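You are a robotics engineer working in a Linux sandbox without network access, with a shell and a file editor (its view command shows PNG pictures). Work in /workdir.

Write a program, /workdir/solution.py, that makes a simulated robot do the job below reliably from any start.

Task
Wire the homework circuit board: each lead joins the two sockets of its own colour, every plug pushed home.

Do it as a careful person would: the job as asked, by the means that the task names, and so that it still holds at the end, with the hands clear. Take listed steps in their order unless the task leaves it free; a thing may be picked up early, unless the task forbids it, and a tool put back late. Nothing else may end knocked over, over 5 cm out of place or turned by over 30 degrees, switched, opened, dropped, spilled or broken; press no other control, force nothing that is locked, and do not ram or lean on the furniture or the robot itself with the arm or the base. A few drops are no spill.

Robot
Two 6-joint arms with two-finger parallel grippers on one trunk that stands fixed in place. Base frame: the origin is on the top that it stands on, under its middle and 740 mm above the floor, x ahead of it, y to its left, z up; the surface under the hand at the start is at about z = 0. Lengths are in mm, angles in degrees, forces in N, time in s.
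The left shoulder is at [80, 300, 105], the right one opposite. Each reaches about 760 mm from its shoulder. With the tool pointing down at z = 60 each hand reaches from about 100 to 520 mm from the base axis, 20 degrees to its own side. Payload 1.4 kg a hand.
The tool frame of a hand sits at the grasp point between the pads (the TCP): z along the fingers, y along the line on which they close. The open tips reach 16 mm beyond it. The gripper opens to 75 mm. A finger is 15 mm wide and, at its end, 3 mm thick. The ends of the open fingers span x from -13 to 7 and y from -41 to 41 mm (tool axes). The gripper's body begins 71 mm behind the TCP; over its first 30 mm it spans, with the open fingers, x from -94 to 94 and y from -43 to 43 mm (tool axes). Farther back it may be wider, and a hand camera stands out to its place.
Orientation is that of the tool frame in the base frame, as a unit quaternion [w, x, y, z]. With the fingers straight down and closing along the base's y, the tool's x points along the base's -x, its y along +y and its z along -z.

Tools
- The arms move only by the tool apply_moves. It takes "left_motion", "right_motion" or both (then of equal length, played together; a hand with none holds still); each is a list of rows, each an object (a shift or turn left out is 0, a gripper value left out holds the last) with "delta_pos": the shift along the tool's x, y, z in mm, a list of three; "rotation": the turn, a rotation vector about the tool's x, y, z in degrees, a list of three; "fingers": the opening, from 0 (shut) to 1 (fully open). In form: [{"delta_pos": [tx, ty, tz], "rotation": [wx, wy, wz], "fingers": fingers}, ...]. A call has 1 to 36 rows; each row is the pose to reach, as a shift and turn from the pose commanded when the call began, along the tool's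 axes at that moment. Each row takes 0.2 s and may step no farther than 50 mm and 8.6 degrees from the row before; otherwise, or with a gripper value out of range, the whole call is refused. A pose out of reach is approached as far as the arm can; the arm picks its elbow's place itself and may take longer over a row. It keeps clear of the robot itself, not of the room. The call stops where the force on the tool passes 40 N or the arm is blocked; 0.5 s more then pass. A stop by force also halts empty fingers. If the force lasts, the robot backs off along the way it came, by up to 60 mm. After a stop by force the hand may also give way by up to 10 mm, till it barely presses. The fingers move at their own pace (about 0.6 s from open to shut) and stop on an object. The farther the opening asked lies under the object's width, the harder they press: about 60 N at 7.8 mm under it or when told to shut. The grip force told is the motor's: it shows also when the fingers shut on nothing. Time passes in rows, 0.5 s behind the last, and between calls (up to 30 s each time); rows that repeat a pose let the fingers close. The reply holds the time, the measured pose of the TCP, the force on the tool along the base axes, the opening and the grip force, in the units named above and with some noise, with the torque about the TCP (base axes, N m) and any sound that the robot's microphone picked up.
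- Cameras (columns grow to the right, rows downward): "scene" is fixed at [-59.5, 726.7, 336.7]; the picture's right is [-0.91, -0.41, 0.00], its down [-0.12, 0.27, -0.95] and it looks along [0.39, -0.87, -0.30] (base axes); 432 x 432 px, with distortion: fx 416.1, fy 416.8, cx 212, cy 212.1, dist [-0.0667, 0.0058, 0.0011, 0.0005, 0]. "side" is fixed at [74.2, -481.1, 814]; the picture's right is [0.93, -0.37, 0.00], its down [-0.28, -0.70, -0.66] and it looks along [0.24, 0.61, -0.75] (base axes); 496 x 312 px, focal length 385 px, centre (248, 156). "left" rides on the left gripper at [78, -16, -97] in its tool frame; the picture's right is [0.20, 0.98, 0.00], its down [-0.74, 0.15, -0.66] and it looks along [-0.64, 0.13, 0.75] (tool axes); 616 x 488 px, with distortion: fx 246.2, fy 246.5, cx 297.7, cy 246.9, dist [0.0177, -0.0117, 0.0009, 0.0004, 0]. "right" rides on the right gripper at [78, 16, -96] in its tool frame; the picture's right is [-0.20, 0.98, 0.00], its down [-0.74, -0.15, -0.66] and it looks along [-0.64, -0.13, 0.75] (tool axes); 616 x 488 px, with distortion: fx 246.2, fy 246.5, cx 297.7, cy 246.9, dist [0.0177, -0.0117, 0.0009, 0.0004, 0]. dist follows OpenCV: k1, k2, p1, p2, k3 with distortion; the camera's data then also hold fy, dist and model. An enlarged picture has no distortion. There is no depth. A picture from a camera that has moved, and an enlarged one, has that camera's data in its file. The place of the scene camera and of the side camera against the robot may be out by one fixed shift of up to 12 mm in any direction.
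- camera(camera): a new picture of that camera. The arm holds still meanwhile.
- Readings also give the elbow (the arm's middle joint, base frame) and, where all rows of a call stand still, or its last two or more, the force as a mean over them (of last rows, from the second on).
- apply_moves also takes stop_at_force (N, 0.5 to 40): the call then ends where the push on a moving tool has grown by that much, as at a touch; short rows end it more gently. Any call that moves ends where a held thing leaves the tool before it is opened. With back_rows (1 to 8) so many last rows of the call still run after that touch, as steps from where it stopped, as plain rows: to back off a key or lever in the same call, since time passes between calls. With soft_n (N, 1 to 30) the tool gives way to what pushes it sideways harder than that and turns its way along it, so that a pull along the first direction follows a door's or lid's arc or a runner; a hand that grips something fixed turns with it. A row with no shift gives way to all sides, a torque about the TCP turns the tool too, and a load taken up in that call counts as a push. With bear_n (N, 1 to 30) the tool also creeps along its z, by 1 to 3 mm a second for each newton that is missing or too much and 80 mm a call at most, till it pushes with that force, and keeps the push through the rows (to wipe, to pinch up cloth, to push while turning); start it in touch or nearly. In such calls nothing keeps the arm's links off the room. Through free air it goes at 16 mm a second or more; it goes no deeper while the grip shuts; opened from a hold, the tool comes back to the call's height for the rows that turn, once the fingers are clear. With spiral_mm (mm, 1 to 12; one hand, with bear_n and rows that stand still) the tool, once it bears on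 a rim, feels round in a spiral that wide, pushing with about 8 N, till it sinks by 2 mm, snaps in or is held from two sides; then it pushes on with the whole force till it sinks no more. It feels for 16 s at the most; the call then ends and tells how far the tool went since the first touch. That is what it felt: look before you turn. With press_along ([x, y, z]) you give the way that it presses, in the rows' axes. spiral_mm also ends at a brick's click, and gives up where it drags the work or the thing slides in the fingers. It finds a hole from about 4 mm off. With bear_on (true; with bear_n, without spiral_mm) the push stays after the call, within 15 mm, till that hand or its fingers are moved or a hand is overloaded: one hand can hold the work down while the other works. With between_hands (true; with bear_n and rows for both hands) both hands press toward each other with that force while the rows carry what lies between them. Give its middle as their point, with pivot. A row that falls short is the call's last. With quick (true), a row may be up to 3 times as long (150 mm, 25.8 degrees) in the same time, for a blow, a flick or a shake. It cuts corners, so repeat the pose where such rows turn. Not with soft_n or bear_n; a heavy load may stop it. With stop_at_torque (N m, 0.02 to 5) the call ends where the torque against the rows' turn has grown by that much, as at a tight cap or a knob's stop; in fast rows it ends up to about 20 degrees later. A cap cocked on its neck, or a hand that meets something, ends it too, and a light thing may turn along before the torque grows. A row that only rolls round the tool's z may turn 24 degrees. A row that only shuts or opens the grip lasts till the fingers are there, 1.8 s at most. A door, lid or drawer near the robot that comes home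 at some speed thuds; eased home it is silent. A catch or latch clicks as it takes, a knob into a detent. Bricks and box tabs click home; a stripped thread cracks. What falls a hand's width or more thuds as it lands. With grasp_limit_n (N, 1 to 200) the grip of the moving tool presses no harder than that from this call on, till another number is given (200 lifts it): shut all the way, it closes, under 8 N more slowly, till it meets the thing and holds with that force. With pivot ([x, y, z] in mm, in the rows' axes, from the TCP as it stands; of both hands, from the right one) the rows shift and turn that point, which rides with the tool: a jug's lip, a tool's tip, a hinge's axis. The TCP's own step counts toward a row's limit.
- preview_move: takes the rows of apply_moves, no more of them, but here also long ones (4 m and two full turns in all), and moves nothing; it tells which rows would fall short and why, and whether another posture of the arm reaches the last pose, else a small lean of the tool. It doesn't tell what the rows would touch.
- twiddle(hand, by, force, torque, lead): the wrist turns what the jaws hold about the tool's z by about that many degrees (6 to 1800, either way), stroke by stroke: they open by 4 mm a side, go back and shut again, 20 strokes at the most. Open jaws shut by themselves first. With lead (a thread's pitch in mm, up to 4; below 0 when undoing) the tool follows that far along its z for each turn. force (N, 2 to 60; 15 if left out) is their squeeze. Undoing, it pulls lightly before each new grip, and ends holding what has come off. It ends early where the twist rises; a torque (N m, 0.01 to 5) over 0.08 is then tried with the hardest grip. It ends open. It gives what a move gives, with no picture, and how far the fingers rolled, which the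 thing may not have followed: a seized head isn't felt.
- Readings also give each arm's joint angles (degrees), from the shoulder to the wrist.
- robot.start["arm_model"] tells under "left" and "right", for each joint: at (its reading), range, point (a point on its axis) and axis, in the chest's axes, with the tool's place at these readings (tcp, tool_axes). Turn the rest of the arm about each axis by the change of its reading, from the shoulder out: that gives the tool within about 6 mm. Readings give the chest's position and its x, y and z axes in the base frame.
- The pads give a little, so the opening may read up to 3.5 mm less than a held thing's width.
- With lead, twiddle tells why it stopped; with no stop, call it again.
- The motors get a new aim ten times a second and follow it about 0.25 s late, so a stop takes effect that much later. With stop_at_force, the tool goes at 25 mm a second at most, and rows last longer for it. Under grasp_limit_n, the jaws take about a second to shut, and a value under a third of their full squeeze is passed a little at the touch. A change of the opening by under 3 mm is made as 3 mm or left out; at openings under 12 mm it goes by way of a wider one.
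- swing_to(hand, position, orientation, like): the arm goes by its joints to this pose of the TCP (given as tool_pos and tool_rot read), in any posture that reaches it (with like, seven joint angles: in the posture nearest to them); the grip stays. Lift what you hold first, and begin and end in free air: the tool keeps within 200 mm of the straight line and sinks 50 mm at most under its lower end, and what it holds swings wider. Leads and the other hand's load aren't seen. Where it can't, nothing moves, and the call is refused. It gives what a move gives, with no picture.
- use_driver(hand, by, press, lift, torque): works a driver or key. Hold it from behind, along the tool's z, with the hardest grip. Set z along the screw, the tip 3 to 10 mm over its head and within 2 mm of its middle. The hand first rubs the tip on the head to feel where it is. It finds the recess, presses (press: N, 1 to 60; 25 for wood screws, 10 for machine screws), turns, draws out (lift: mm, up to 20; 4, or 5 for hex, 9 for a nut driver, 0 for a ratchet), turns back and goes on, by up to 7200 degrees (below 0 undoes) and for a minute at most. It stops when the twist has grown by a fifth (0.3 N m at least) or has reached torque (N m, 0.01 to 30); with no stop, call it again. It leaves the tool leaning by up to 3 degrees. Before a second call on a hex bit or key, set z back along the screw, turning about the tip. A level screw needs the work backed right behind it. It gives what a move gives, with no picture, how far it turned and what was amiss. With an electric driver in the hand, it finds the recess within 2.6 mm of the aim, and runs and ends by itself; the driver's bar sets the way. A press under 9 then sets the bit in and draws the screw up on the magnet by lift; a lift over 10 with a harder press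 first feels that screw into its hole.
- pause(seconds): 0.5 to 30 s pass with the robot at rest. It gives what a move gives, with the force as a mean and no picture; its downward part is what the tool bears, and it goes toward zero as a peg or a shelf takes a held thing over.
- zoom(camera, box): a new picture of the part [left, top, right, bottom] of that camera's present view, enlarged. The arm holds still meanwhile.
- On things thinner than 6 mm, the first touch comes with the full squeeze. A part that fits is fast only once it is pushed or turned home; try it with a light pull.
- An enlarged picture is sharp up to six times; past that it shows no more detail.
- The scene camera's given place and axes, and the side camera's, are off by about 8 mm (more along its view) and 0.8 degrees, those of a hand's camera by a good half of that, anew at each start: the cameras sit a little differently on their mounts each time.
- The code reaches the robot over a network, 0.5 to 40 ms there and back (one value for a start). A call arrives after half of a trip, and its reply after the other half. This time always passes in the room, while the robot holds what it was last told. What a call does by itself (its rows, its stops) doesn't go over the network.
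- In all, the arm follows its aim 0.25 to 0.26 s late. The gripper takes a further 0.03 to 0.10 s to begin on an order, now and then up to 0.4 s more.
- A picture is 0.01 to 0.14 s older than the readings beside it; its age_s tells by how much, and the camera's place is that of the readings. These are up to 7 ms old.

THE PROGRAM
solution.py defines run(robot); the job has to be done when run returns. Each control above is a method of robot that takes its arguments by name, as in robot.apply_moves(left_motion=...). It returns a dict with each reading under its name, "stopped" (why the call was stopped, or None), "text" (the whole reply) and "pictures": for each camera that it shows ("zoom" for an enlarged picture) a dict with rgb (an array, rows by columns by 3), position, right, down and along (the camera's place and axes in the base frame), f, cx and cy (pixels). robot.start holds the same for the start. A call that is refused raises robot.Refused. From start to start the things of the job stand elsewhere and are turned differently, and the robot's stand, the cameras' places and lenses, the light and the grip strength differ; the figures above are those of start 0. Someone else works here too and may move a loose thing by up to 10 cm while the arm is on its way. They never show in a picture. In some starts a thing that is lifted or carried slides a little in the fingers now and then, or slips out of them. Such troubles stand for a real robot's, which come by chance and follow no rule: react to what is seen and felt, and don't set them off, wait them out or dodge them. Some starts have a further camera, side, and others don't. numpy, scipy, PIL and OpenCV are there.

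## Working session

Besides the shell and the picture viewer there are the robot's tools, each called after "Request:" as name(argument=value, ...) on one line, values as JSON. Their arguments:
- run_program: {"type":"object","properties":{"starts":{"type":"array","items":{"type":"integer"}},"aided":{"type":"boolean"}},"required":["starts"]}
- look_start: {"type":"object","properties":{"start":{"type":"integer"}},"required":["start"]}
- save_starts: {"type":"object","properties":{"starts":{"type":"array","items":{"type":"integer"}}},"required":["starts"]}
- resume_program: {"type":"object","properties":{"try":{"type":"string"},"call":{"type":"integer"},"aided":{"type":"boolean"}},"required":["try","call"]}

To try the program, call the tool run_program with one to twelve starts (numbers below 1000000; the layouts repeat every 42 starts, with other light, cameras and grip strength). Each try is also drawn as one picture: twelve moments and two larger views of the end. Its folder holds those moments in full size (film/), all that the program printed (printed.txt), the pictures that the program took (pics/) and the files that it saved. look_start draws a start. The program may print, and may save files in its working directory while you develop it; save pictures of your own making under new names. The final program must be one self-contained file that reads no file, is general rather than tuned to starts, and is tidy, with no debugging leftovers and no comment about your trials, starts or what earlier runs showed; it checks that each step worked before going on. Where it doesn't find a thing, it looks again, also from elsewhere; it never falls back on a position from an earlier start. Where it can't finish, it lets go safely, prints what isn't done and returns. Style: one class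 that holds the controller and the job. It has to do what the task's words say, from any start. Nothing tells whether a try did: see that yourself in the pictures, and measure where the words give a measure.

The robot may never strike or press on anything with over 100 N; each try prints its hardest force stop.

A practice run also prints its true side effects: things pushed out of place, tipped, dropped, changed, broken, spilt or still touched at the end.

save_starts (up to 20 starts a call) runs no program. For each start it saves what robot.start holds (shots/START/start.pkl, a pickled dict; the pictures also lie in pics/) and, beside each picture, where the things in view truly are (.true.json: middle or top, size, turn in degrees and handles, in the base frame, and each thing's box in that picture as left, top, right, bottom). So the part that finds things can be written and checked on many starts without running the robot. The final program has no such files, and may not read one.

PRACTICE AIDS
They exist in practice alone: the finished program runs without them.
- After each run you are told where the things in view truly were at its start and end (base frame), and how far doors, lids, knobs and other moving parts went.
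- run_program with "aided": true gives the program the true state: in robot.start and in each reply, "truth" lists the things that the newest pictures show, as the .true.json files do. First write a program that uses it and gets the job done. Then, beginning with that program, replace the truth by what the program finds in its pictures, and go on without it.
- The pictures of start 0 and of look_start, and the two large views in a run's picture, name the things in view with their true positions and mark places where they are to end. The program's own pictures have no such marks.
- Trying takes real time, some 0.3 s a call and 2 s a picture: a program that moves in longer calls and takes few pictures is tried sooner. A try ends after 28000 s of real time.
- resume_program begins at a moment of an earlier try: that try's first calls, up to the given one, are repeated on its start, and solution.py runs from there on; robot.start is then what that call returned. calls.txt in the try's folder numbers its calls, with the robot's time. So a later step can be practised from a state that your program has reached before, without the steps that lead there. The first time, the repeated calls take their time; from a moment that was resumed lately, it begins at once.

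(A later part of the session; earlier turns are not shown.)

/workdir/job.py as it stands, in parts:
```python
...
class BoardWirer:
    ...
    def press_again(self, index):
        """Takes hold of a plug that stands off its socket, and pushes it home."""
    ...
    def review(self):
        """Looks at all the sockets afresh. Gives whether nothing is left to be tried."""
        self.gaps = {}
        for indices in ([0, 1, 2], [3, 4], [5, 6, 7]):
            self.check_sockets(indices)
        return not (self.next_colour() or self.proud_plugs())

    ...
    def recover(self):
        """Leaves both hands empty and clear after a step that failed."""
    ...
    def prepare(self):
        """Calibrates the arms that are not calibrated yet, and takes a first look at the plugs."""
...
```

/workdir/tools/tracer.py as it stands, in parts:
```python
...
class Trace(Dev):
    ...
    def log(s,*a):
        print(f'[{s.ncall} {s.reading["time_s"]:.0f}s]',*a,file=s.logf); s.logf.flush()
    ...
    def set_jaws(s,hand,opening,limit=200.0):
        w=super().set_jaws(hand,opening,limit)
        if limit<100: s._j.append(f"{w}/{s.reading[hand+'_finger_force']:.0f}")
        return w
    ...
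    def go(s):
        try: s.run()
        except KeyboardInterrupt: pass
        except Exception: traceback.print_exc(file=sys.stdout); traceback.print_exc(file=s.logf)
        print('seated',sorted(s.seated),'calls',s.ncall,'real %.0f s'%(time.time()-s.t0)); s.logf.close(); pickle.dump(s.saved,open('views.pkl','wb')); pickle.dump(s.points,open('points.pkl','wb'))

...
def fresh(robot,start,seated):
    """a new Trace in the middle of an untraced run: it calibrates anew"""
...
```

Request:
run_program(starts=[126,129,133,137,140,144,148,152,157,160,163,164])

```text
start 126: the program ran to its end; ended at 902 s after 645 calls; force stops 0; side effects: none; picture: runs/062_start126/film.png
truly, at the start (base frame, mm): yellow test lead middle [212.0, 104.0, 6.0]; yellow banana plug middle [201.0, 231.0, 6.0], turned -1.0 degrees; yellow banana plug middle [242.0, 230.0, 6.0], turned -1.0 degrees; blue test lead middle [286.0, 86.0, 4.0]; blue banana plug middle [271.0, 212.0, 6.0], turned 0.0 degrees; blue banana plug middle [312.0, 212.0, 6.0], turned 0.0 degrees; red test lead middle [391.0, -26.0, 4.0]; red banana plug middle [300.0, -99.0, 6.0], turned 122.0 degrees; red banana plug middle [279.0, -64.0, 6.0], turned 122.0 degrees; black test lead middle [352.0, 93.0, 4.0]; black banana plug middle [346.0, 212.0, 6.0], turned -3.0 degrees; black banana plug middle [386.0, 210.0, 6.0], turned -3.0 degrees; homework circuit board middle [520.0, 115.0, 62.0], turned -82.0 degrees; yellow fish t-shirt middle [476.0, 628.0, 32.0], its own corners (two of the hem, then the upper outer ends) [[458.0, 619.0, 21.0], [479.0, 613.0, 1.0], [495.0, 688.0, 1.0], [500.0, 523.0, 8.0]], the middle of its top edge [538.0, 624.0, 1.0], 19% lying open
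truly, at the end (base frame, mm): yellow test lead middle [344.0, 126.0, 28.0]; yellow banana plug middle [445.0, 249.0, 45.0], turned -82.0 degrees; yellow banana plug middle [471.0, 46.0, 45.0], turned -82.0 degrees; blue test lead middle [356.0, 94.0, 27.0]; blue banana plug middle [476.0, 6.0, 45.0], turned -82.0 degrees; blue banana plug middle [450.0, 209.0, 45.0], turned 97.0 degrees; red test lead middle [401.0, 83.0, 39.0]; red banana plug middle [455.0, 168.0, 45.0], turned -83.0 degrees; red banana plug middle [466.0, 87.0, 45.0], turned -83.0 degrees; black test lead middle [360.0, 38.0, 23.0]; black banana plug middle [461.0, 127.0, 45.0], turned -82.0 degrees; black banana plug middle [481.0, -35.0, 45.0], turned -82.0 degrees; yellow fish t-shirt middle [476.0, 628.0, 32.0], its own corners (two of the hem, then the upper outer ends) [[458.0, 619.0, 21.0], [479.0, 613.0, 1.0], [495.0, 688.0, 1.0], [500.0, 523.0, 8.0]], the middle of its top edge [538.0, 624.0, 1.0], 19% lying open; homework circuit board middle [523.0, 115.0, 62.0], turned -83.0 degrees

start 129: the program ran to its end; ended at 926 s after 653 calls; force stops 0; side effects: none; picture: runs/062_start129/film.png
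truly, at the start (base frame, mm): yellow test lead middle [226.0, 56.0, 5.0]; yellow banana plug middle [201.0, 182.0, 6.0], turned 2.0 degrees; yellow banana plug middle [243.0, 184.0, 6.0], turned 2.0 degrees; blue test lead middle [272.0, 121.0, 5.0]; blue banana plug middle [290.0, 248.0, 6.0], turned -19.0 degrees; blue banana plug middle [327.0, 235.0, 6.0], turned -19.0 degrees; red test lead middle [381.0, -256.0, 5.0]; red banana plug middle [264.0, -263.0, 6.0], turned 84.0 degrees; red banana plug middle [269.0, -223.0, 6.0], turned 84.0 degrees; black test lead middle [354.0, 41.0, 3.0]; black banana plug middle [331.0, 158.0, 6.0], turned 4.0 degrees; black banana plug middle [372.0, 161.0, 6.0], turned 4.0 degrees; homework circuit board middle [476.0, 68.0, 62.0], turned -96.0 degrees; yellow fish t-shirt middle [476.0, 578.0, 32.0], its own corners (two of the hem, then the upper outer ends) [[458.0, 569.0, 21.0], [479.0, 563.0, 1.0], [495.0, 638.0, 1.0], [500.0, 473.0, 8.0]], the middle of its top edge [538.0, 574.0, 1.0], 19% lying open
truly, at the end (base frame, mm): yellow test lead middle [335.0, 119.0, 33.0]; yellow banana plug middle [415.0, 16.0, 45.0], turned -98.0 degrees; yellow banana plug middle [443.0, 219.0, 45.0], turned -97.0 degrees; blue test lead middle [339.0, 83.0, 23.0]; blue banana plug middle [409.0, -24.0, 45.0], turned -98.0 degrees; blue banana plug middle [438.0, 179.0, 45.0], turned -96.0 degrees; red test lead middle [399.0, 94.0, 58.0]; red banana plug middle [419.0, 57.0, 45.0], turned 81.0 degrees; red banana plug middle [432.0, 138.0, 45.0], turned -98.0 degrees; black test lead middle [306.0, 35.0, 22.0]; black banana plug middle [426.0, 97.0, 45.0], turned -98.0 degrees; black banana plug middle [403.0, -65.0,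 45.0], turned -97.0 degrees; homework circuit board middle [483.0, 69.0, 62.0], turned -98.0 degrees

start 133: the program ran to its end; ended at 1082 s after 778 calls; force stops 0; side effects: none; picture: runs/062_start133/film.png
truly, at the start (base frame, mm): yellow test lead middle [175.0, 85.0, 5.0]; yellow banana plug middle [153.0, 212.0, 6.0], turned 0.0 degrees; yellow banana plug middle [195.0, 212.0, 6.0], turned 0.0 degrees; blue test lead middle [250.0, 86.0, 4.0]; blue banana plug middle [223.0, 212.0, 6.0], turned 0.0 degrees; blue banana plug middle [264.0, 212.0, 6.0], turned 2.0 degrees; red test lead middle [254.0, -242.0, 5.0]; red banana plug middle [145.0, -199.0, 6.0], turned 59.0 degrees; red banana plug middle [166.0, -164.0, 6.0], turned 59.0 degrees; black test lead middle [293.0, 116.0, 4.0]; black banana plug middle [303.0, 236.0, 6.0], turned -14.0 degrees; black banana plug middle [342.0, 226.0, 6.0], turned -13.0 degrees; homework circuit board middle [458.0, 98.0, 62.0], turned -97.0 degrees; yellow fish t-shirt middle [426.0, 628.0, 32.0], its own corners (two of the hem, then the upper outer ends) [[408.0, 619.0, 21.0], [429.0, 613.0, 1.0], [445.0, 688.0, 1.0], [450.0, 523.0, 8.0]], the middle of its top edge [488.0, 624.0, 1.0], 19% lying open
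truly, at the end (base frame, mm): yellow test lead middle [288.0, 153.0, 26.0]; yellow banana plug middle [416.0, 247.0, 45.0], turned -96.0 degrees; yellow banana plug middle [392.0, 44.0, 45.0], turned -97.0 degrees; blue test lead middle [319.0, 95.0, 24.0]; blue banana plug middle [387.0, 3.0, 45.0], turned 78.0 degrees; blue banana plug middle [411.0, 206.0, 45.0], turned 81.0 degrees; red test lead middle [299.0, 130.0, 32.0]; red banana plug middle [405.0, 166.0, 45.0], turned -97.0 degrees; red banana plug middle [397.0, 84.0, 45.0], turned -97.0 degrees; black test lead middle [306.0, 49.0, 24.0]; black banana plug middle [382.0, -38.0, 45.0], turned -96.0 degrees; black banana plug middle [402.0, 125.0, 45.0], turned -96.0 degrees; yellow fish t-shirt middle [426.0, 628.0, 32.0], its own corners (two of the hem, then the upper outer ends) [[408.0, 619.0, 21.0], [429.0, 613.0, 1.0], [445.0, 688.0, 1.0], [450.0, 523.0, 8.0]], the middle of its top edge [488.0, 624.0, 1.0], 19% lying open; homework circuit board middle [459.0, 97.0, 62.0], turned -97.0 degrees
the black plug did not go into its socket
the left hand was stopped in row 4 (left hand): the held thing left the tool; the commanded pose is now the measured one

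start 137: the program ran to its end; ended at 1043 s after 738 calls; force stops 0; side effects: none; picture: runs/062_start137/film.png
truly, at the start (base frame, mm): yellow test lead middle [234.0, 111.0, 5.0]; yellow banana plug middle [214.0, 238.0, 6.0], turned 2.0 degrees; yellow banana plug middle [255.0, 239.0, 6.0], turned 1.0 degrees; blue test lead middle [286.0, 29.0, 5.0]; blue banana plug middle [269.0, 156.0, 6.0], turned -1.0 degrees; blue banana plug middle [309.0, 155.0, 6.0], turned -1.0 degrees; red test lead middle [308.0, -183.0, 5.0]; red banana plug middle [210.0, -247.0, 6.0], turned 114.0 degrees; red banana plug middle [194.0, -210.0, 6.0], turned 114.0 degrees; black test lead middle [369.0, 36.0, 3.0]; black banana plug middle [346.0, 153.0, 6.0], turned 4.0 degrees; black banana plug middle [387.0, 156.0, 6.0], turned 4.0 degrees; homework circuit board middle [517.0, 69.0, 62.0], turned -90.0 degrees; yellow fish t-shirt middle [476.0, 578.0, 32.0], its own corners (two of the hem, then the upper outer ends) [[458.0, 569.0, 21.0], [479.0, 563.0, 1.0], [495.0, 638.0, 1.0], [500.0, 473.0, 8.0]], the middle of its top edge [538.0, 574.0, 1.0], 19% lying open
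truly, at the end (base frame, mm): yellow test lead middle [420.0, 102.0, 33.0]; yellow banana plug middle [460.0, 9.0, 45.0], turned -92.0 degrees; yellow banana plug middle [466.0, 214.0, 45.0], turned -92.0 degrees; blue test lead middle [377.0, 51.0, 29.0]; blue banana plug middle [465.0, 173.0, 45.0], turned -88.0 degrees; blue banana plug middle [459.0, -32.0, 45.0], turned -79.0 degrees; red test lead middle [357.0, 91.0, 20.0]; red banana plug middle [461.0, 50.0, 45.0], turned 88.0 degrees; red banana plug middle [464.0, 132.0, 45.0], turned -92.0 degrees; black test lead middle [350.0, 12.0, 21.0]; black banana plug middle [463.0, 91.0, 45.0], turned -91.0 degrees; black banana plug middle [458.0, -73.0, 45.0], turned -91.0 degrees; yellow fish t-shirt middle [476.0, 578.0, 32.0], its own corners (two of the hem, then the upper outer ends) [[458.0, 569.0, 21.0], [479.0, 563.0, 1.0], [495.0, 638.0, 1.0], [500.0, 473.0, 8.0]], the middle of its top edge [538.0, 574.0, 1.0], 19% lying open; homework circuit board middle [522.0, 68.0, 62.0], turned -92.0 degrees
the fingers did not close on the red plug

start 140: the program ran to its end; ended at 967 s after 687 calls; force stops 0; side effects: none; picture: runs/062_start140/film.png
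truly, at the start (base frame, mm): yellow test lead middle [174.0, 117.0, 6.0]; yellow banana plug middle [148.0, 242.0, 6.0], turned 5.0 degrees; yellow banana plug middle [188.0, 245.0, 6.0], turned 5.0 degrees; blue test lead middle [237.0, 101.0, 6.0]; blue banana plug middle [221.0, 227.0, 6.0], turned 0.0 degrees; blue banana plug middle [262.0, 226.0, 6.0], turned 0.0 degrees; red test lead middle [335.0, -71.0, 5.0]; red banana plug middle [236.0, -133.0, 6.0], turned 113.0 degrees; red banana plug middle [220.0, -96.0, 6.0], turned 113.0 degrees; black test lead middle [323.0, 131.0, 3.0]; black banana plug middle [294.0, 247.0, 6.0], turned 7.0 degrees; black banana plug middle [336.0, 252.0, 6.0], turned 7.0 degrees; homework circuit board middle [452.0, 140.0, 62.0], turned -78.0 degrees; yellow fish t-shirt middle [426.0, 628.0, 32.0], its own corners (two of the hem, then the upper outer ends) [[408.0, 619.0, 21.0], [429.0, 613.0, 1.0], [445.0, 688.0, 1.0], [450.0, 523.0, 8.0]], the middle of its top edge [488.0, 624.0, 1.0], 19% lying open
truly, at the end (base frame, mm): yellow test lead middle [296.0, 145.0, 26.0]; yellow banana plug middle [406.0, 69.0, 45.0], turned -79.0 degrees; yellow banana plug middle [366.0, 270.0, 45.0], turned -79.0 degrees; blue test lead middle [290.0, 114.0, 27.0]; blue banana plug middle [414.0, 28.0, 45.0], turned -77.0 degrees; blue banana plug middle [375.0, 230.0, 45.0], turned 101.0 degrees; red test lead middle [291.0, 123.0, 25.0]; red banana plug middle [399.0, 109.0, 45.0], turned 101.0 degrees; red banana plug middle [383.0, 189.0, 45.0], turned -79.0 degrees; black test lead middle [314.0, 53.0, 24.0]; black banana plug middle [422.0, -12.0, 45.0], turned -79.0 degrees; black banana plug middle [391.0, 149.0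, 45.0], turned -78.0 degrees; yellow fish t-shirt middle [426.0, 628.0, 32.0], its own corners (two of the hem, then the upper outer ends) [[408.0, 619.0, 21.0], [429.0, 613.0, 1.0], [445.0, 688.0, 1.0], [450.0, 523.0, 8.0]], the middle of its top edge [488.0, 624.0, 1.0], 19% lying open; homework circuit board middle [454.0, 141.0, 62.0], turned -79.0 degrees

start 144: the program ran to its end; ended at 965 s after 687 calls; force stops 0; side effects: none; picture: runs/062_start144/film.png
truly, at the start (base frame, mm): yellow test lead middle [148.0, 101.0, 6.0]; yellow banana plug middle [148.0, 229.0, 6.0], turned -7.0 degrees; yellow banana plug middle [188.0, 224.0, 6.0], turned -7.0 degrees; blue test lead middle [237.0, 86.0, 4.0]; blue banana plug middle [221.0, 212.0, 6.0], turned 0.0 degrees; blue banana plug middle [262.0, 212.0, 6.0], turned 0.0 degrees; red test lead middle [258.0, -218.0, 5.0]; red banana plug middle [144.0, -192.0, 6.0], turned 68.0 degrees; red banana plug middle [159.0, -154.0, 6.0], turned 68.0 degrees; black test lead middle [303.0, 94.0, 4.0]; black banana plug middle [290.0, 212.0, 6.0], turned 0.0 degrees; black banana plug middle [331.0, 212.0, 6.0], turned 0.0 degrees; homework circuit board middle [460.0, 151.0, 62.0], turned -75.0 degrees; yellow fish t-shirt middle [426.0, 628.0, 32.0], its own corners (two of the hem, then the upper outer ends) [[408.0, 619.0, 21.0], [429.0, 613.0, 1.0], [445.0, 688.0, 1.0], [450.0, 523.0, 8.0]], the middle of its top edge [488.0, 624.0, 1.0], 19% lying open; pin tin middle [200.0, -190.0, -192.0], turned 4.0 degrees; notions tray middle [200.0, -190.0, -200.0], turned 0.0 degrees
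truly, at the end (base frame, mm): yellow test lead middle [281.0, 142.0, 27.0]; yellow banana plug middle [366.0, 275.0, 45.0], turned -75.0 degrees; yellow banana plug middle [418.0, 77.0, 45.0], turned -75.0 degrees; blue test lead middle [300.0, 112.0, 25.0]; blue banana plug middle [428.0, 37.0, 45.0], turned -75.0 degrees; blue banana plug middle [377.0, 236.0, 45.0], turned 105.0 degrees; red test lead middle [317.0, 107.0, 47.0]; red banana plug middle [408.0, 116.0, 45.0], turned -75.0 degrees; red banana plug middle [387.0, 196.0, 45.0], turned -75.0 degrees; black test lead middle [310.0, 51.0, 23.0]; black banana plug middle [397.0, 156.0, 45.0], turned -75.0 degrees; black banana plug middle [438.0, -3.0, 45.0], turned -75.0 degrees; yellow fish t-shirt middle [426.0, 628.0, 32.0], its own corners (two of the hem, then the upper outer ends) [[408.0, 619.0, 21.0], [429.0, 613.0, 1.0], [445.0, 688.0, 1.0], [450.0, 523.0, 8.0]], the middle of its top edge [488.0, 624.0, 1.0], 19% lying open; homework circuit board middle [461.0, 151.0, 62.0], turned -76.0 degrees; pin tin middle [200.0, -190.0, -192.0], turned 4.0 degrees; notions tray middle [200.0, -190.0, -200.0], turned 0.0 degrees

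start 148: the program ran to its end; ended at 964 s after 712 calls; force stops 0; side effects: none; picture: runs/062_start148/film.png
truly, at the start (base frame, mm): yellow test lead middle [203.0, 133.0, 5.0]; yellow banana plug middle [150.0, 252.0, 6.0], turned 10.0 degrees; yellow banana plug middle [190.0, 259.0, 6.0], turned 11.0 degrees; blue test lead middle [245.0, 86.0, 4.0]; blue banana plug middle [223.0, 212.0, 6.0], turned 0.0 degrees; blue banana plug middle [263.0, 212.0, 6.0], turned 0.0 degrees; red test lead middle [278.0, -160.0, 5.0]; red banana plug middle [163.0, -186.0, 6.0], turned 94.0 degrees; red banana plug middle [161.0, -146.0, 6.0], turned 93.0 degrees; black test lead middle [365.0, 133.0, 3.0]; black banana plug middle [305.0, 238.0, 6.0], turned 22.0 degrees; black banana plug middle [342.0, 253.0, 6.0], turned 22.0 degrees; homework circuit board middle [445.0, 163.0, 63.0], turned -86.0 degrees; yellow fish t-shirt middle [426.0, 628.0, 32.0], its own corners (two of the hem, then the upper outer ends) [[408.0, 619.0, 21.0], [429.0, 613.0, 1.0], [445.0, 688.0, 1.0], [450.0, 523.0, 8.0]], the middle of its top edge [488.0, 624.0, 1.0], 19% lying open
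truly, at the end (base frame, mm): yellow test lead middle [270.0, 183.0, 33.0]; yellow banana plug middle [375.0, 302.0, 45.0], turned -86.0 degrees; yellow banana plug middle [388.0, 98.0, 45.0], turned -86.0 degrees; blue test lead middle [274.0, 144.0, 27.0]; blue banana plug middle [378.0, 261.0, 45.0], turned 93.0 degrees; blue banana plug middle [389.0, 57.0, 45.0], turned 93.0 degrees; red test lead middle [278.0, 177.0, 19.0]; red banana plug middle [385.0, 139.0, 45.0], turned 93.0 degrees; red banana plug middle [379.0, 220.0, 45.0], turned -87.0 degrees; black test lead middle [284.0, 86.0, 34.0]; black banana plug middle [381.0, 179.0, 45.0], turned -87.0 degrees; black banana plug middle [393.0, 16.0, 45.0], turned -87.0 degrees; yellow fish t-shirt middle [426.0, 628.0, 32.0], its own corners (two of the hem, then the upper outer ends) [[408.0, 619.0, 21.0], [429.0, 613.0, 1.0], [445.0, 688.0, 1.0], [450.0, 523.0, 8.0]], the middle of its top edge [488.0, 624.0, 1.0], 19% lying open; homework circuit board middle [444.0, 163.0, 62.0], turned -87.0 degrees
the red plug is not where it was seen

start 152: the program ran to its end; ended at 984 s after 705 calls; force stops 0; side effects: none; picture: runs/062_start152/film.png
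truly, at the start (base frame, mm): yellow test lead middle [118.0, -15.0, 6.0]; yellow banana plug middle [103.0, 112.0, 6.0], turned 0.0 degrees; yellow banana plug middle [143.0, 112.0, 6.0], turned 0.0 degrees; blue test lead middle [187.0, -14.0, 5.0]; blue banana plug middle [171.0, 112.0, 6.0], turned 0.0 degrees; blue banana plug middle [211.0, 112.0, 6.0], turned 0.0 degrees; red test lead middle [291.0, -214.0, 5.0]; red banana plug middle [180.0, -254.0, 6.0], turned 100.0 degrees; red banana plug middle [174.0, -214.0, 6.0], turned 100.0 degrees; black test lead middle [292.0, 11.0, 3.0]; black banana plug middle [248.0, 122.0, 6.0], turned 15.0 degrees; black banana plug middle [288.0, 132.0, 6.0], turned 15.0 degrees; yellow fish t-shirt middle [376.0, 528.0, 32.0], its own corners (two of the hem, then the upper outer ends) [[358.0, 519.0, 21.0], [379.0, 513.0, 1.0], [395.0, 588.0, 1.0], [400.0, 423.0, 8.0]], the middle of its top edge [438.0, 524.0, 1.0], 19% lying open; homework circuit board middle [413.0, 41.0, 62.0], turned -76.0 degrees
truly, at the end (base frame, mm): yellow test lead middle [251.0, 37.0, 27.0]; yellow banana plug middle [369.0, -33.0, 45.0], turned -76.0 degrees; yellow banana plug middle [321.0, 166.0, 45.0], turned 103.0 degrees; blue test lead middle [244.0, -7.0, 27.0]; blue banana plug middle [331.0, 126.0, 45.0], turned -75.0 degrees; blue banana plug middle [379.0, -73.0, 45.0], turned -76.0 degrees; red test lead middle [244.0, 21.0, 27.0]; red banana plug middle [360.0, 7.0, 45.0], turned 104.0 degrees; red banana plug middle [340.0, 87.0, 45.0], turned -77.0 degrees; black test lead middle [259.0, -51.0, 23.0]; black banana plug middle [350.0, 47.0, 45.0], turned -76.0 degrees; black banana plug middle [388.0, -113.0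, 45.0], turned -75.0 degrees; yellow fish t-shirt middle [376.0, 528.0, 32.0], its own corners (two of the hem, then the upper outer ends) [[358.0, 519.0, 21.0], [379.0, 513.0, 1.0], [395.0, 588.0, 1.0], [400.0, 423.0, 8.0]], the middle of its top edge [438.0, 524.0, 1.0], 19% lying open; homework circuit board middle [413.0, 41.0, 62.0], turned -76.0 degrees

start 157: the program ran to its end; ended at 1460 s after 1048 calls; force stops 0; side effects: none; picture: runs/062_start157/film.png
truly, at the start (base frame, mm): yellow test lead middle [153.0, 99.0, 6.0]; yellow banana plug middle [150.0, 226.0, 6.0], turned -5.0 degrees; yellow banana plug middle [190.0, 222.0, 6.0], turned -6.0 degrees; blue test lead middle [237.0, 86.0, 4.0]; blue banana plug middle [221.0, 212.0, 6.0], turned 0.0 degrees; blue banana plug middle [262.0, 212.0, 6.0], turned 0.0 degrees; red test lead middle [308.0, -141.0, 5.0]; red banana plug middle [217.0, -214.0, 6.0], turned 119.0 degrees; red banana plug middle [197.0, -179.0, 6.0], turned 119.0 degrees; black test lead middle [303.0, 94.0, 4.0]; black banana plug middle [290.0, 212.0, 6.0], turned 0.0 degrees; black banana plug middle [331.0, 212.0, 6.0], turned 0.0 degrees; homework circuit board middle [442.0, 170.0, 62.0], turned -100.0 degrees; yellow fish t-shirt middle [426.0, 628.0, 32.0], its own corners (two of the hem, then the upper outer ends) [[408.0, 619.0, 21.0], [429.0, 613.0, 1.0], [445.0, 688.0, 1.0], [450.0, 523.0, 8.0]], the middle of its top edge [488.0, 624.0, 1.0], 19% lying open
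truly, at the end (base frame, mm): yellow test lead middle [289.0, 246.0, 29.0]; yellow banana plug middle [427.0, 323.0, 45.0], turned -103.0 degrees; yellow banana plug middle [378.0, 124.0, 45.0], turned -104.0 degrees; blue test lead middle [297.0, 176.0, 27.0]; blue banana plug middle [368.0, 84.0, 45.0], turned -104.0 degrees; blue banana plug middle [417.0, 283.0, 45.0], turned -103.0 degrees; red test lead middle [371.0, 189.0, 45.0]; red banana plug middle [388.0, 164.0, 45.0], turned 75.0 degrees; red banana plug middle [407.0, 244.0, 45.0], turned -104.0 degrees; black test lead middle [269.0, 136.0, 30.0]; black banana plug middle [398.0, 204.0, 45.0], turned -106.0 degrees; black banana plug middle [359.0, 44.0, 45.0], turned -103.0 degrees; yellow fish t-shirt middle [426.0, 628.0, 32.0], its own corners (two of the hem, then the upper outer ends) [[408.0, 619.0, 21.0], [429.0, 613.0, 1.0], [445.0, 688.0, 1.0], [450.0, 523.0, 8.0]], the middle of its top edge [488.0, 624.0, 1.0], 19% lying open; homework circuit board middle [451.0, 170.0, 62.0], turned -104.0 degrees
the fingers did not close on the black plug
the fingers did not close on the red plug
something holds the right hand back
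something holds the right hand back
something holds the left hand back
something holds the left hand back
something holds the right hand back
something holds the right hand back
something holds the left hand back
the red plug cannot be pushed in as it is held

start 160: the program ran to its end; ended at 1173 s after 838 calls; force stops 0; side effects: none; picture: runs/062_start160/film.png
truly, at the start (base frame, mm): yellow test lead middle [162.0, 97.0, 6.0]; yellow banana plug middle [148.0, 224.0, 6.0], turned 0.0 degrees; yellow banana plug middle [188.0, 224.0, 6.0], turned -1.0 degrees; blue test lead middle [237.0, 86.0, 4.0]; blue banana plug middle [221.0, 212.0, 6.0], turned 0.0 degrees; blue banana plug middle [262.0, 212.0, 6.0], turned 0.0 degrees; red test lead middle [281.0, -141.0, 5.0]; red banana plug middle [189.0, -214.0, 6.0], turned 120.0 degrees; red banana plug middle [170.0, -179.0, 6.0], turned 119.0 degrees; black test lead middle [303.0, 94.0, 4.0]; black banana plug middle [290.0, 212.0, 6.0], turned 0.0 degrees; black banana plug middle [331.0, 212.0, 6.0], turned 0.0 degrees; homework circuit board middle [421.0, 116.0, 62.0], turned -94.0 degrees; yellow fish t-shirt middle [426.0, 628.0, 32.0], its own corners (two of the hem, then the upper outer ends) [[408.0, 619.0, 21.0], [429.0, 613.0, 1.0], [445.0, 688.0, 1.0], [450.0, 523.0, 8.0]], the middle of its top edge [488.0, 624.0, 1.0], 19% lying open
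truly, at the end (base frame, mm): yellow test lead middle [248.0, 164.0, 28.0]; yellow banana plug middle [372.0, 263.0, 45.0], turned -94.0 degrees; yellow banana plug middle [358.0, 58.0, 45.0], turned -94.0 degrees; blue test lead middle [327.0, 151.0, 27.0]; blue banana plug middle [355.0, 18.0, 45.0], turned -93.0 degrees; blue banana plug middle [369.0, 222.0, 45.0], turned -94.0 degrees; red test lead middle [313.0, 130.0, 37.0]; red banana plug middle [366.0, 181.0, 45.0], turned -94.0 degrees; red banana plug middle [361.0, 99.0, 45.0], turned 85.0 degrees; black test lead middle [262.0, 36.0, 32.0]; black banana plug middle [363.0, 140.0, 45.0], turned -96.0 degrees; black banana plug middle [352.0, -23.0, 45.0], turned -94.0 degrees; yellow fish t-shirt middle [426.0, 628.0, 32.0], its own corners (two of the hem, then the upper outer ends) [[408.0, 619.0, 21.0], [429.0, 613.0, 1.0], [445.0, 688.0, 1.0], [450.0, 523.0, 8.0]], the middle of its top edge [488.0, 624.0, 1.0], 19% lying open; homework circuit board middle [422.0, 115.0, 62.0], turned -94.0 degrees
the fingers did not close on the black plug
the fingers did not close on the black plug
something is caught in the fingers with the black plug

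start 163: the program ran to its end; ended at 1240 s after 926 calls; force stops 0; side effects: none; picture: runs/062_start163/film.png
truly, at the start (base frame, mm): yellow test lead middle [131.0, 35.0, 5.0]; yellow banana plug middle [105.0, 162.0, 6.0], turned 0.0 degrees; yellow banana plug middle [146.0, 162.0, 6.0], turned 0.0 degrees; blue test lead middle [189.0, 36.0, 5.0]; blue banana plug middle [171.0, 162.0, 6.0], turned 0.0 degrees; blue banana plug middle [213.0, 162.0, 7.0], turned 5.0 degrees; red test lead middle [267.0, -277.0, 5.0]; red banana plug middle [150.0, -264.0, 6.0], turned 74.0 degrees; red banana plug middle [162.0, -225.0, 6.0], turned 74.0 degrees; black test lead middle [212.0, 129.0, 4.0]; black banana plug middle [251.0, 244.0, 6.0], turned -29.0 degrees; black banana plug middle [286.0, 224.0, 6.0], turned -29.0 degrees; homework circuit board middle [402.0, 39.0, 62.0], turned -94.0 degrees; yellow fish t-shirt middle [376.0, 578.0, 32.0], its own corners (two of the hem, then the upper outer ends) [[358.0, 569.0, 21.0], [379.0, 563.0, 1.0], [395.0, 638.0, 1.0], [400.0, 473.0, 8.0]], the middle of its top edge [438.0, 574.0, 1.0], 19% lying open
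truly, at the end (base frame, mm): yellow test lead middle [226.0, 100.0, 28.0]; yellow banana plug middle [356.0, 195.0, 45.0], turned -97.0 degrees; yellow banana plug middle [330.0, -8.0, 45.0], turned -97.0 degrees; blue test lead middle [243.0, 49.0, 20.0]; blue banana plug middle [351.0, 155.0, 45.0], turned -97.0 degrees; blue banana plug middle [325.0, -48.0, 45.0], turned 84.0 degrees; red test lead middle [318.0, 65.0, 34.0]; red banana plug middle [336.0, 33.0, 45.0], turned 82.0 degrees; red banana plug middle [346.0, 114.0, 45.0], turned -97.0 degrees; black test lead middle [304.0, -17.0, 30.0]; black banana plug middle [340.0, 73.0, 45.0], turned -96.0 degrees; black banana plug middle [320.0, -89.0, 45.0], turned 81.0 degrees; yellow fish t-shirt middle [376.0, 578.0, 32.0], its own corners (two of the hem, then the upper outer ends) [[358.0, 569.0, 21.0], [379.0, 563.0, 1.0], [395.0, 638.0, 1.0], [400.0, 473.0, 8.0]], the middle of its top edge [438.0, 574.0, 1.0], 19% lying open; homework circuit board middle [398.0, 45.0, 62.0], turned -97.0 degrees
something holds the left hand back
something holds the left hand back
the fingers did not close on the blue plug
something holds the right hand back

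start 164: the program ran to its end; ended at 980 s after 696 calls; force stops 0; side effects: none; picture: runs/062_start164/film.png
truly, at the start (base frame, mm): yellow test lead middle [164.0, 59.0, 6.0]; yellow banana plug middle [149.0, 186.0, 6.0], turned 0.0 degrees; yellow banana plug middle [189.0, 186.0, 6.0], turned 0.0 degrees; blue test lead middle [280.0, 116.0, 4.0]; blue banana plug middle [250.0, 241.0, 6.0], turned 3.0 degrees; blue banana plug middle [291.0, 243.0, 6.0], turned 4.0 degrees; red test lead middle [328.0, -242.0, 5.0]; red banana plug middle [211.0, -234.0, 6.0], turned 77.0 degrees; red banana plug middle [221.0, -195.0, 6.0], turned 77.0 degrees; black test lead middle [300.0, 7.0, 4.0]; black banana plug middle [278.0, 124.0, 6.0], turned 4.0 degrees; black banana plug middle [320.0, 127.0, 6.0], turned 5.0 degrees; homework circuit board middle [455.0, 82.0, 62.0], turned -72.0 degrees; yellow fish t-shirt middle [426.0, 578.0, 32.0], its own corners (two of the hem, then the upper outer ends) [[408.0, 569.0, 21.0], [429.0, 563.0, 1.0], [445.0, 638.0, 1.0], [450.0, 473.0, 8.0]], the middle of its top edge [488.0, 574.0, 1.0], 19% lying open
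truly, at the end (base frame, mm): yellow test lead middle [276.0, 65.0, 26.0]; yellow banana plug middle [354.0, 200.0, 45.0], turned -72.0 degrees; yellow banana plug middle [418.0, 5.0, 45.0], turned -72.0 degrees; blue test lead middle [298.0, 14.0, 21.0]; blue banana plug middle [367.0, 161.0, 45.0], turned 107.0 degrees; blue banana plug middle [431.0, -34.0, 45.0], turned -72.0 degrees; red test lead middle [327.0, 45.0, 47.0]; red banana plug middle [405.0, 44.0, 45.0], turned -72.0 degrees; red banana plug middle [380.0, 122.0, 45.0], turned -72.0 degrees; black test lead middle [312.0, -26.0, 21.0]; black banana plug middle [393.0, 83.0, 45.0], turned -71.0 degrees; black banana plug middle [444.0, -73.0, 45.0], turned -71.0 degrees; yellow fish t-shirt middle [426.0, 578.0, 32.0], its own corners (two of the hem, then the upper outer ends) [[408.0, 569.0, 21.0], [429.0, 563.0, 1.0], [445.0, 638.0, 1.0], [450.0, 473.0, 8.0]], the middle of its top edge [488.0, 574.0, 1.0], 19% lying open; homework circuit board middle [456.0, 82.0, 62.0], turned -72.0 degrees
```

```bash
cd /workdir; ls runs/062_start126; cat runs/062_start137/printed.txt; cat > /tmp/chk.py <<'EOF'
import numpy as np
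D={126:((523,115),"Y445,249 Y471,46 B476,6 B450,209 R455,168 R466,87 K461,127 K481,-35"),
129:((483,69),"Y415,16 Y443,219 B409,-24 B438,179 R419,57 R432,138 K426,97 K403,-65"),
133:((459,97),"Y416,247 Y392,44 B387,3 B411,206 R405,166 R397,84 K382,-38 K402,125"),
137:((522,68),"Y460,9 Y466,214 B465,173 B459,-32 R461,50 R464,132 K463,91 K458,-73"),
140:((454,141),"Y406,69 Y366,270 B414,28 B375,230 R399,109 R383,189 K422,-12 K391,149"),
144:((461,151),"Y366,275 Y418,77 B428,37 B377,236 R408,116 R387,196 K397,156 K438,-3"),
148:((444,163),"Y375,302 Y388,98 B378,261 B389,57 R385,139 R379,220 K381,179 K393,16"),
152:((413,41),"Y369,-33 Y321,166 B331,126 B379,-73 R360,7 R340,87 K350,47 K388,-113"),
157:((451,170),"Y427,323 Y378,124 B368,84 B417,283 R388,164 R407,244 K398,204 K359,44"),
160:((422,115),"Y372,263 Y358,58 B355,18 B369,222 R366,181 R361,99 K363,140 K352,-23"),
163:((398,45),"Y356,195 Y330,-8 B351,155 B325,-48 R336,33 R346,114 K340,73 K320,-89"),
164:((456,82),"Y354,200 Y418,5 B367,161 B431,-34 R405,44 R380,122 K393,83 K444,-73")}
for k,(c,s) in D.items():
    it=[(t[0],np.array(eval(t[1:]),float)-c) for t in s.split()]; it.sort(key=lambda t:-t[1][1])
    P=np.array([p for _,p in it]); u=np.linalg.svd(P-P.mean(0))[2][0]; u*=np.sign(u[1]); n=np.array([u[1],-u[0]])
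    print(k,''.join(a for a,_ in it),'before panel',(-P@n-50).round(1),'along err',np.abs(P@u-(3.5-np.arange(8))*41).max().round(1))
EOF
python /tmp/chk.py
```

```text
calls.txt
film
film.png
pics
printed.txt
solution.py
the fingers did not close on the red plug
126 YBRKRYBK before panel [10.4 10.5 10.7 10.  10.1 10.3 10.4 10.6] along err 0.7
129 YBRKRYBK before panel [10.6 10.  10.2 10.4 11.7  9.9 10.2 10.4] along err 0.8
133 YBRKRYBK before panel [10.2 10.4 11.7  9.9 10.1 10.3 10.5 10.7] along err 1.0
137 YBRKRYBK before panel [10.2 10.   9.8  9.6 10.5 10.3 10.1  9.9] along err 0.8
140 YBRKRYBK before panel [11.5 10.4 10.4 10.3 10.1 11.  11.  10.9] along err 0.7
144 YBRKRYBK before panel [10.9 10.1 10.4 10.7 10.1 10.2 10.5 10.8] along err 0.8
148 YBRKRYBK before panel [10.3  9.8 11.4 11.9 10.4  9.9 11.4 10. ] along err 0.6
152 YBRKRYBK before panel [10.2  9.8 10.2  9.8  9.5 10.1  9.7 10.4] along err 0.7
157 YBRKRYBK before panel [ 9.6  9.8 10.3  9.6  9.8 10.  10.2  9.5] along err 0.8
160 YBRKRYBK before panel [10.  10.2 10.4 10.6  9.8  9.9 10.2 10.4] along err 1.1
163 YBRKRYBK before panel [10.6 10.5 10.3 11.1 10.  10.8 10.7 10.5] along err 1.0
164 YBRKRYBK before panel [10.1  9.9  9.7  9.5 10.3 10.1  9.9  9.8] along err 0.4
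```

View /workdir/runs/062_start137/film.png

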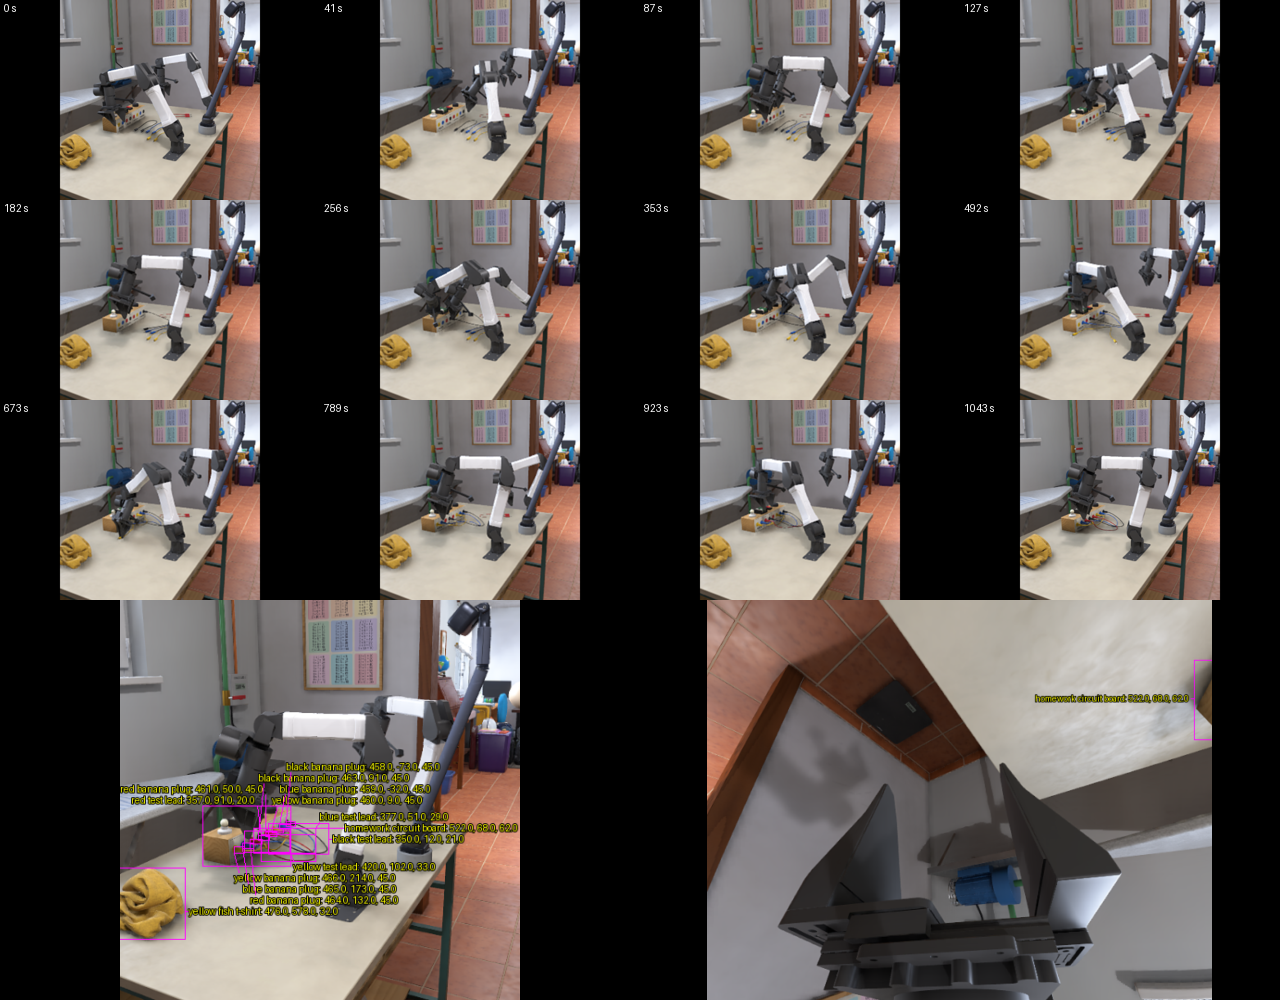

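```bash
cd /workdir; cat > /tmp/gaps.py <<'EOF'
import re,glob,numpy as np
rows=[]
for f in sorted(glob.glob('runs/0[2-6]*_start*/trace.txt')):
    last=None; tip=None
    for l in open(f):
        m=re.search(r'tip (\w+) \[\s*(-?[\d.]+)',l)
        if m: tip=float(m[2])
        m=re.search(r'pushed (\w+) snap (\w+) at (\d+)',l)
        if m: last=(m[2],int(m[3]),tip)
        m=re.search(r'CHECK (\d) gap (\S+).*true gap (-?[\d.]+)',l)
        if m and last: rows.append((f[5:-10],int(m[1]),m[2],float(m[3]),*last)); last=None
print(len(rows))
g=np.array([r[3] for r in rows if r[4]=='True']); print(np.histogram(g,[-5,-.5,0,.5,1,1.25,1.5,2,3,99]))
for r in rows:
    if r[3]>1.25 or r[4]!='True': print(r)
EOF
python /tmp/gaps.py | tail -70
```

```text
676
(array([ 90, 159, 184, 142,  54,  14,  18,   9,   0]), array([-5.  , -0.5 ,  0.  ,  0.5 ,  1.  ,  1.25,  1.5 ,  2.  ,  3.  ,
       99.  ]))
('023_start11', 1, 'None', 12.0, 'False', 21, 35.7)
('023_start4', 3, '0.2', 1.3, 'True', 9, 13.6)
('023_start7', 2, '0.5', 1.9, 'True', 9, 13.2)
('023_start8', 6, '-0.5', 1.3, 'True', 13, 14.8)
('025_start16', 2, '0.2', 1.3, 'True', 9, 14.0)
('025_start16', 0, '-0.2', 1.3, 'True', 13, 16.0)
('025_start21', 1, '0.5', 1.5, 'True', 13, 12.8)
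('026_start26', 7, '-1.0', 1.5, 'True', 9, 15.0)
('026_start28', 3, '4.5', 6.1, 'False', 4, 10.4)
('026_start28', 2, '3.2', 4.3, 'False', 4, 12.4)
('026_start29', 7, '2.8', 3.3, 'False', 6, 9.5)
('027_start22', 0, '-0.8', 1.6, 'True', 9, 15.0)
('027_start25', 6, '1.8', 2.5, 'False', 27, 11.0)
('027_start26', 7, '-1.0', 1.5, 'True', 13, 14.6)
('027_start26', 6, '0.5', 2.5, 'True', 13, 13.5)
('027_start26', 5, '0.5', 1.6, 'True', 9, 13.9)
('027_start28', 4, '1.0', 2.0, 'True', 13, 13.5)
('027_start5', 4, '0.8', 2.0, 'True', 9, 13.9)
('028_start44', 6, '0.2', 2.0, 'True', 13, 13.1)
('028_start48', 1, '0.8', 1.9, 'True', 13, 12.8)
('028_start48', 0, '0.0', 1.5, 'True', 9, 14.8)
('028_start50', 4, '0.0', 1.5, 'True', 9, 14.7)
('028_start50', 6, '-0.8', 1.3, 'True', 9, 14.3)
('028_start50', 0, '-0.8', 1.6, 'True', 13, 16.0)
('028_start65', 5, '1.8', 2.8, 'False', 24, 15.0)
('028_start66', 3, '0.5', 1.4, 'True', 9, 13.1)
('028_start67', 6, '0.5', 1.7, 'True', 13, 13.6)
('033_start54', 1, '0.8', 2.2, 'True', 9, 12.5)
('033_start54', 0, '0.8', 2.1, 'True', 9, 13.7)
('033_start55', 6, '0.0', 1.5, 'True', 13, 13.2)
('033_start56', 6, '-0.2', 1.4, 'True', 9, 14.4)
('033_start58', 1, '-0.5', 1.8, 'True', 9, 15.0)
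('033_start58', 0, '0.2', 2.5, 'True', 9, 14.0)
('033_start59', 2, '-0.5', 1.4, 'True', 9, 14.7)
('033_start59', 0, '-0.5', 1.5, 'True', 9, 15.0)
('033_start61', 0, '0.0', 1.8, 'True', 13, 14.6)
('038_start64', 3, '0.8', 2.0, 'True', 13, 12.3)
('038_start67', 7, '0.2', 1.8, 'True', 13, 14.1)
('038_start68', 7, '0.2', 2.5, 'True', 13, 14.0)
('038_start68', 0, '-0.5', 1.3, 'True', 13, 16.5)
('038_start70', 1, '0.5', 1.4, 'True', 9, 13.1)
('038_start71', 7, '0.0', 1.3, 'True', 9, 13.4)
('041_start107', 0, '-0.8', 1.5, 'True', 9, 14.7)
('041_start85', 1, '0.0', 1.4, 'True', 9, 14.1)
('041_start92', 6, '-0.5', 1.3, 'True', 9, 14.5)
('054_start37', 1, '-0.5', 1.3, 'True', 17, 14.2)
('054_start38', 1, '-0.5', 1.5, 'True', 9, 12.0)
```

Request:
save_starts(starts=[148])

```text
shots/148: start.pkl, pics/000_scene.true.json, pics/000_right.true.json, pics/000_left.true.json, pics/000_side.true.json
```

```bash
cd /workdir; tail -3 runs/062_start148/calls.txt; cat > solution.py <<'EOF'
import sys; sys.path.insert(0,'/workdir/tools')
from tracer import *
def run(robot):
    w=fresh(robot,148,range(8))
    for h in w.HANDS: w.set_jaws(h,75.)
    def job():
        w.prepare(); w.review()
        w.PUSH_FORCES=(9.,13.,17.,21.)
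        for i in (3,2,6):
            try: w.press_again(i)
            except w.Trouble as t: w.log('TROUBLE',t); w.recover()
        w.review()
    w.run=job; w.go()
EOF
```

```text
710 961.8 s apply_moves
711 962.7 s apply_moves
712 964.0 s apply_moves
```

Request:
resume_program(try="062_start148", call=712, aided=true)

```text
start 148: the program ran to its end; ended at 1230 s after 199 calls; force stops 0; side effects: none; picture: runs/064_start148/film.png
truly, at the start (base frame, mm): yellow test lead middle [203.0, 133.0, 5.0]; yellow banana plug middle [150.0, 252.0, 6.0], turned 10.0 degrees; yellow banana plug middle [190.0, 259.0, 6.0], turned 11.0 degrees; blue test lead middle [245.0, 86.0, 4.0]; blue banana plug middle [223.0, 212.0, 6.0], turned 0.0 degrees; blue banana plug middle [263.0, 212.0, 6.0], turned 0.0 degrees; red test lead middle [278.0, -160.0, 5.0]; red banana plug middle [163.0, -186.0, 6.0], turned 94.0 degrees; red banana plug middle [161.0, -146.0, 6.0], turned 93.0 degrees; black test lead middle [365.0, 133.0, 3.0]; black banana plug middle [305.0, 238.0, 6.0], turned 22.0 degrees; black banana plug middle [342.0, 253.0, 6.0], turned 22.0 degrees; homework circuit board middle [445.0, 163.0, 63.0], turned -86.0 degrees; yellow fish t-shirt middle [426.0, 628.0, 32.0], its own corners (two of the hem, then the upper outer ends) [[408.0, 619.0, 21.0], [429.0, 613.0, 1.0], [445.0, 688.0, 1.0], [450.0, 523.0, 8.0]], the middle of its top edge [488.0, 624.0, 1.0], 19% lying open
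truly, at the end (base frame, mm): yellow test lead middle [277.0, 186.0, 33.0]; yellow banana plug middle [386.0, 305.0, 45.0], turned -88.0 degrees; yellow banana plug middle [391.0, 100.0, 45.0], turned -88.0 degrees; blue test lead middle [280.0, 151.0, 27.0]; blue banana plug middle [387.0, 264.0, 45.0], turned 91.0 degrees; blue banana plug middle [392.0, 60.0, 45.0], turned 92.0 degrees; red test lead middle [286.0, 180.0, 18.0]; red banana plug middle [390.0, 141.0, 45.0], turned 92.0 degrees; red banana plug middle [388.0, 223.0, 45.0], turned -89.0 degrees; black test lead middle [288.0, 92.0, 34.0]; black banana plug middle [389.0, 182.0, 45.0], turned -89.0 degrees; black banana plug middle [393.0, 19.0, 45.0], turned -89.0 degrees; homework circuit board middle [450.0, 163.0, 62.0], turned -89.0 degrees
seated [0, 1, 2, 3, 4, 5, 6, 7] calls 199 real 616 s
```

```bash
cd /workdir; cp runs/job_062.py solution.py; r=$(ls -d runs/*_start148 | tail -1); grep -E "CHECK|shut|TROUBLE|pushed|Error|File|reply|tip push" $r/trace.txt | cut -c1-170
```

```text
[32 1012s] CHECK 0 gap 0.0 fit 176 rim 20 true gap 1.6 board [394.1 160.4] 3.0
[33 1012s] CHECK 1 gap -0.5 fit 176 rim 20 true gap 0.8 board [394.1 160.4] 3.0
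[34 1012s] CHECK 2 gap 0.8 fit 176 rim 20 true gap 1.9 board [394.1 160.4] 3.0
[37 1015s] CHECK 3 gap 0.8 fit 193 rim 20 true gap 2.1 board [394.1 160.4] 3.0
[38 1015s] CHECK 4 gap -0.5 fit 193 rim 19 true gap 0.2 board [394.1 160.4] 3.0
[41 1017s] CHECK 5 gap -0.5 fit 190 rim 19 true gap -0.7 board [394.1 160.4] 3.0
[42 1017s] CHECK 6 gap 0.8 fit 190 rim 20 true gap 0.5 board [394.1 160.4] 3.0
[43 1017s] CHECK 7 gap -0.5 fit 190 rim 20 true gap -1.4 board [394.1 160.4] 3.0
[54 1036s]   shut 11.4/7 11.4/23 True
[66 1051s]     tip push_ [15.8  0.9  0.5] axis [ 0.2 -0.2] F [1. 1. 0.] lag 2
[67 1055s]     tip push_ [21.4 -0.8  0.5] axis [-0.8  0.1] F [-9. -0. -2.] lag 55
[70 1057s]     tip push_ [17.7  0.2  0.6] axis [-0.3  0.2] F [3. 5. 2.] lag 3
[70 1057s]    pushed True snap False at 9 N grip 53.5
[92 1084s] CHECK 3 gap -0.5 fit 196 rim 19 true gap 0.1 board [394.1 160.4] 3.0
[101 1094s]   shut 11.7/6 11.4/22 True
[114 1111s]     tip push_ [12.5 -0.9  1.1] axis [0. 0.] F [ 1.  1. -0.] lag 1
[115 1116s]     tip push_ [16.   0.9  2.4] axis [0.1 0.3] F [-10.   2.   0.] lag 66
[116 1121s]     tip push_ [17.3  0.8  2.9] axis [0.4 0.2] F [-10.  -0.   2.] lag 95
[117 1125s]     tip push_ [18.2  1.1  3.4] axis [0.2 0.6] F [-16.   3.   2.] lag 124
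[118 1129s]     tip push_ [27.8  3.6  5.5] axis [0.7 2.9] F [-22.   1.  -7.] lag 147
[122 1133s]     tip push_ [15.6 -0.2  1.4] axis [1.3 0.6] F [ 2. -1. -0.] lag 0
[122 1133s]    pushed True snap False at 21 N grip 52.8
[134 1151s] CHECK 2 gap -0.2 fit 193 rim 20 true gap 0.9 board [400.  162.1] 1.0
[147 1164s]   shut 11.7/7 11.4/21 True
[159 1179s]     tip push_ [12.5  0.2  1. ] axis [-0.8 -0.7] F [ 0. -0.  1.] lag 1
[160 1184s]     tip push_ [16.8  2.4  1.8] axis [ 0.1 -0.2] F [-9. -0.  3.] lag 60
[161 1188s]     tip push_ [17.8  2.9  2.6] axis [ 0.1 -0. ] F [-13.  -0.   1.] lag 87
[162 1192s]     tip push_ [18.8  3.1  3. ] axis [ 0.5 -0.1] F [-16.   2.   3.] lag 113
[163 1197s]     tip push_ [20.1  4.   3.4] axis [0.9 0.4] F [-22.   3.   1.] lag 139
[167 1200s]     tip push_ [13.3 -0.1  1.4] axis [-0.9 -1.1] F [-2.  0.  1.] lag 0
[167 1200s]    pushed True snap False at 21 N grip 53.3
[179 1218s] CHECK 6 gap -0.5 fit 193 rim 20 true gap -0.2 board [400.  162.1] 1.0
[186 1223s] CHECK 0 gap 0.0 fit 174 rim 19 true gap 1.5 board [400.  162.1] 1.0
[187 1223s] CHECK 1 gap -0.5 fit 174 rim 20 true gap 1.2 board [400.  162.1] 1.0
[188 1223s] CHECK 2 gap -0.5 fit 174 rim 20 true gap 0.9 board [400.  162.1] 1.0
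[192 1226s] CHECK 3 gap -0.2 fit 201 rim 20 true gap 0.7 board [400.  162.1] 1.0
[193 1226s] CHECK 4 gap -0.5 fit 201 rim 20 true gap 0.4 board [400.  162.1] 1.0
[197 1230s] CHECK 5 gap -0.5 fit 199 rim 19 true gap 0.1 board [400.  162.1] 1.0
[198 1230s] CHECK 6 gap -0.5 fit 199 rim 20 true gap -0.2 board [400.  162.1] 1.0
[199 1230s] CHECK 7 gap -0.5 fit 199 rim 20 true gap -0.5 board [400.  162.1] 1.0
```

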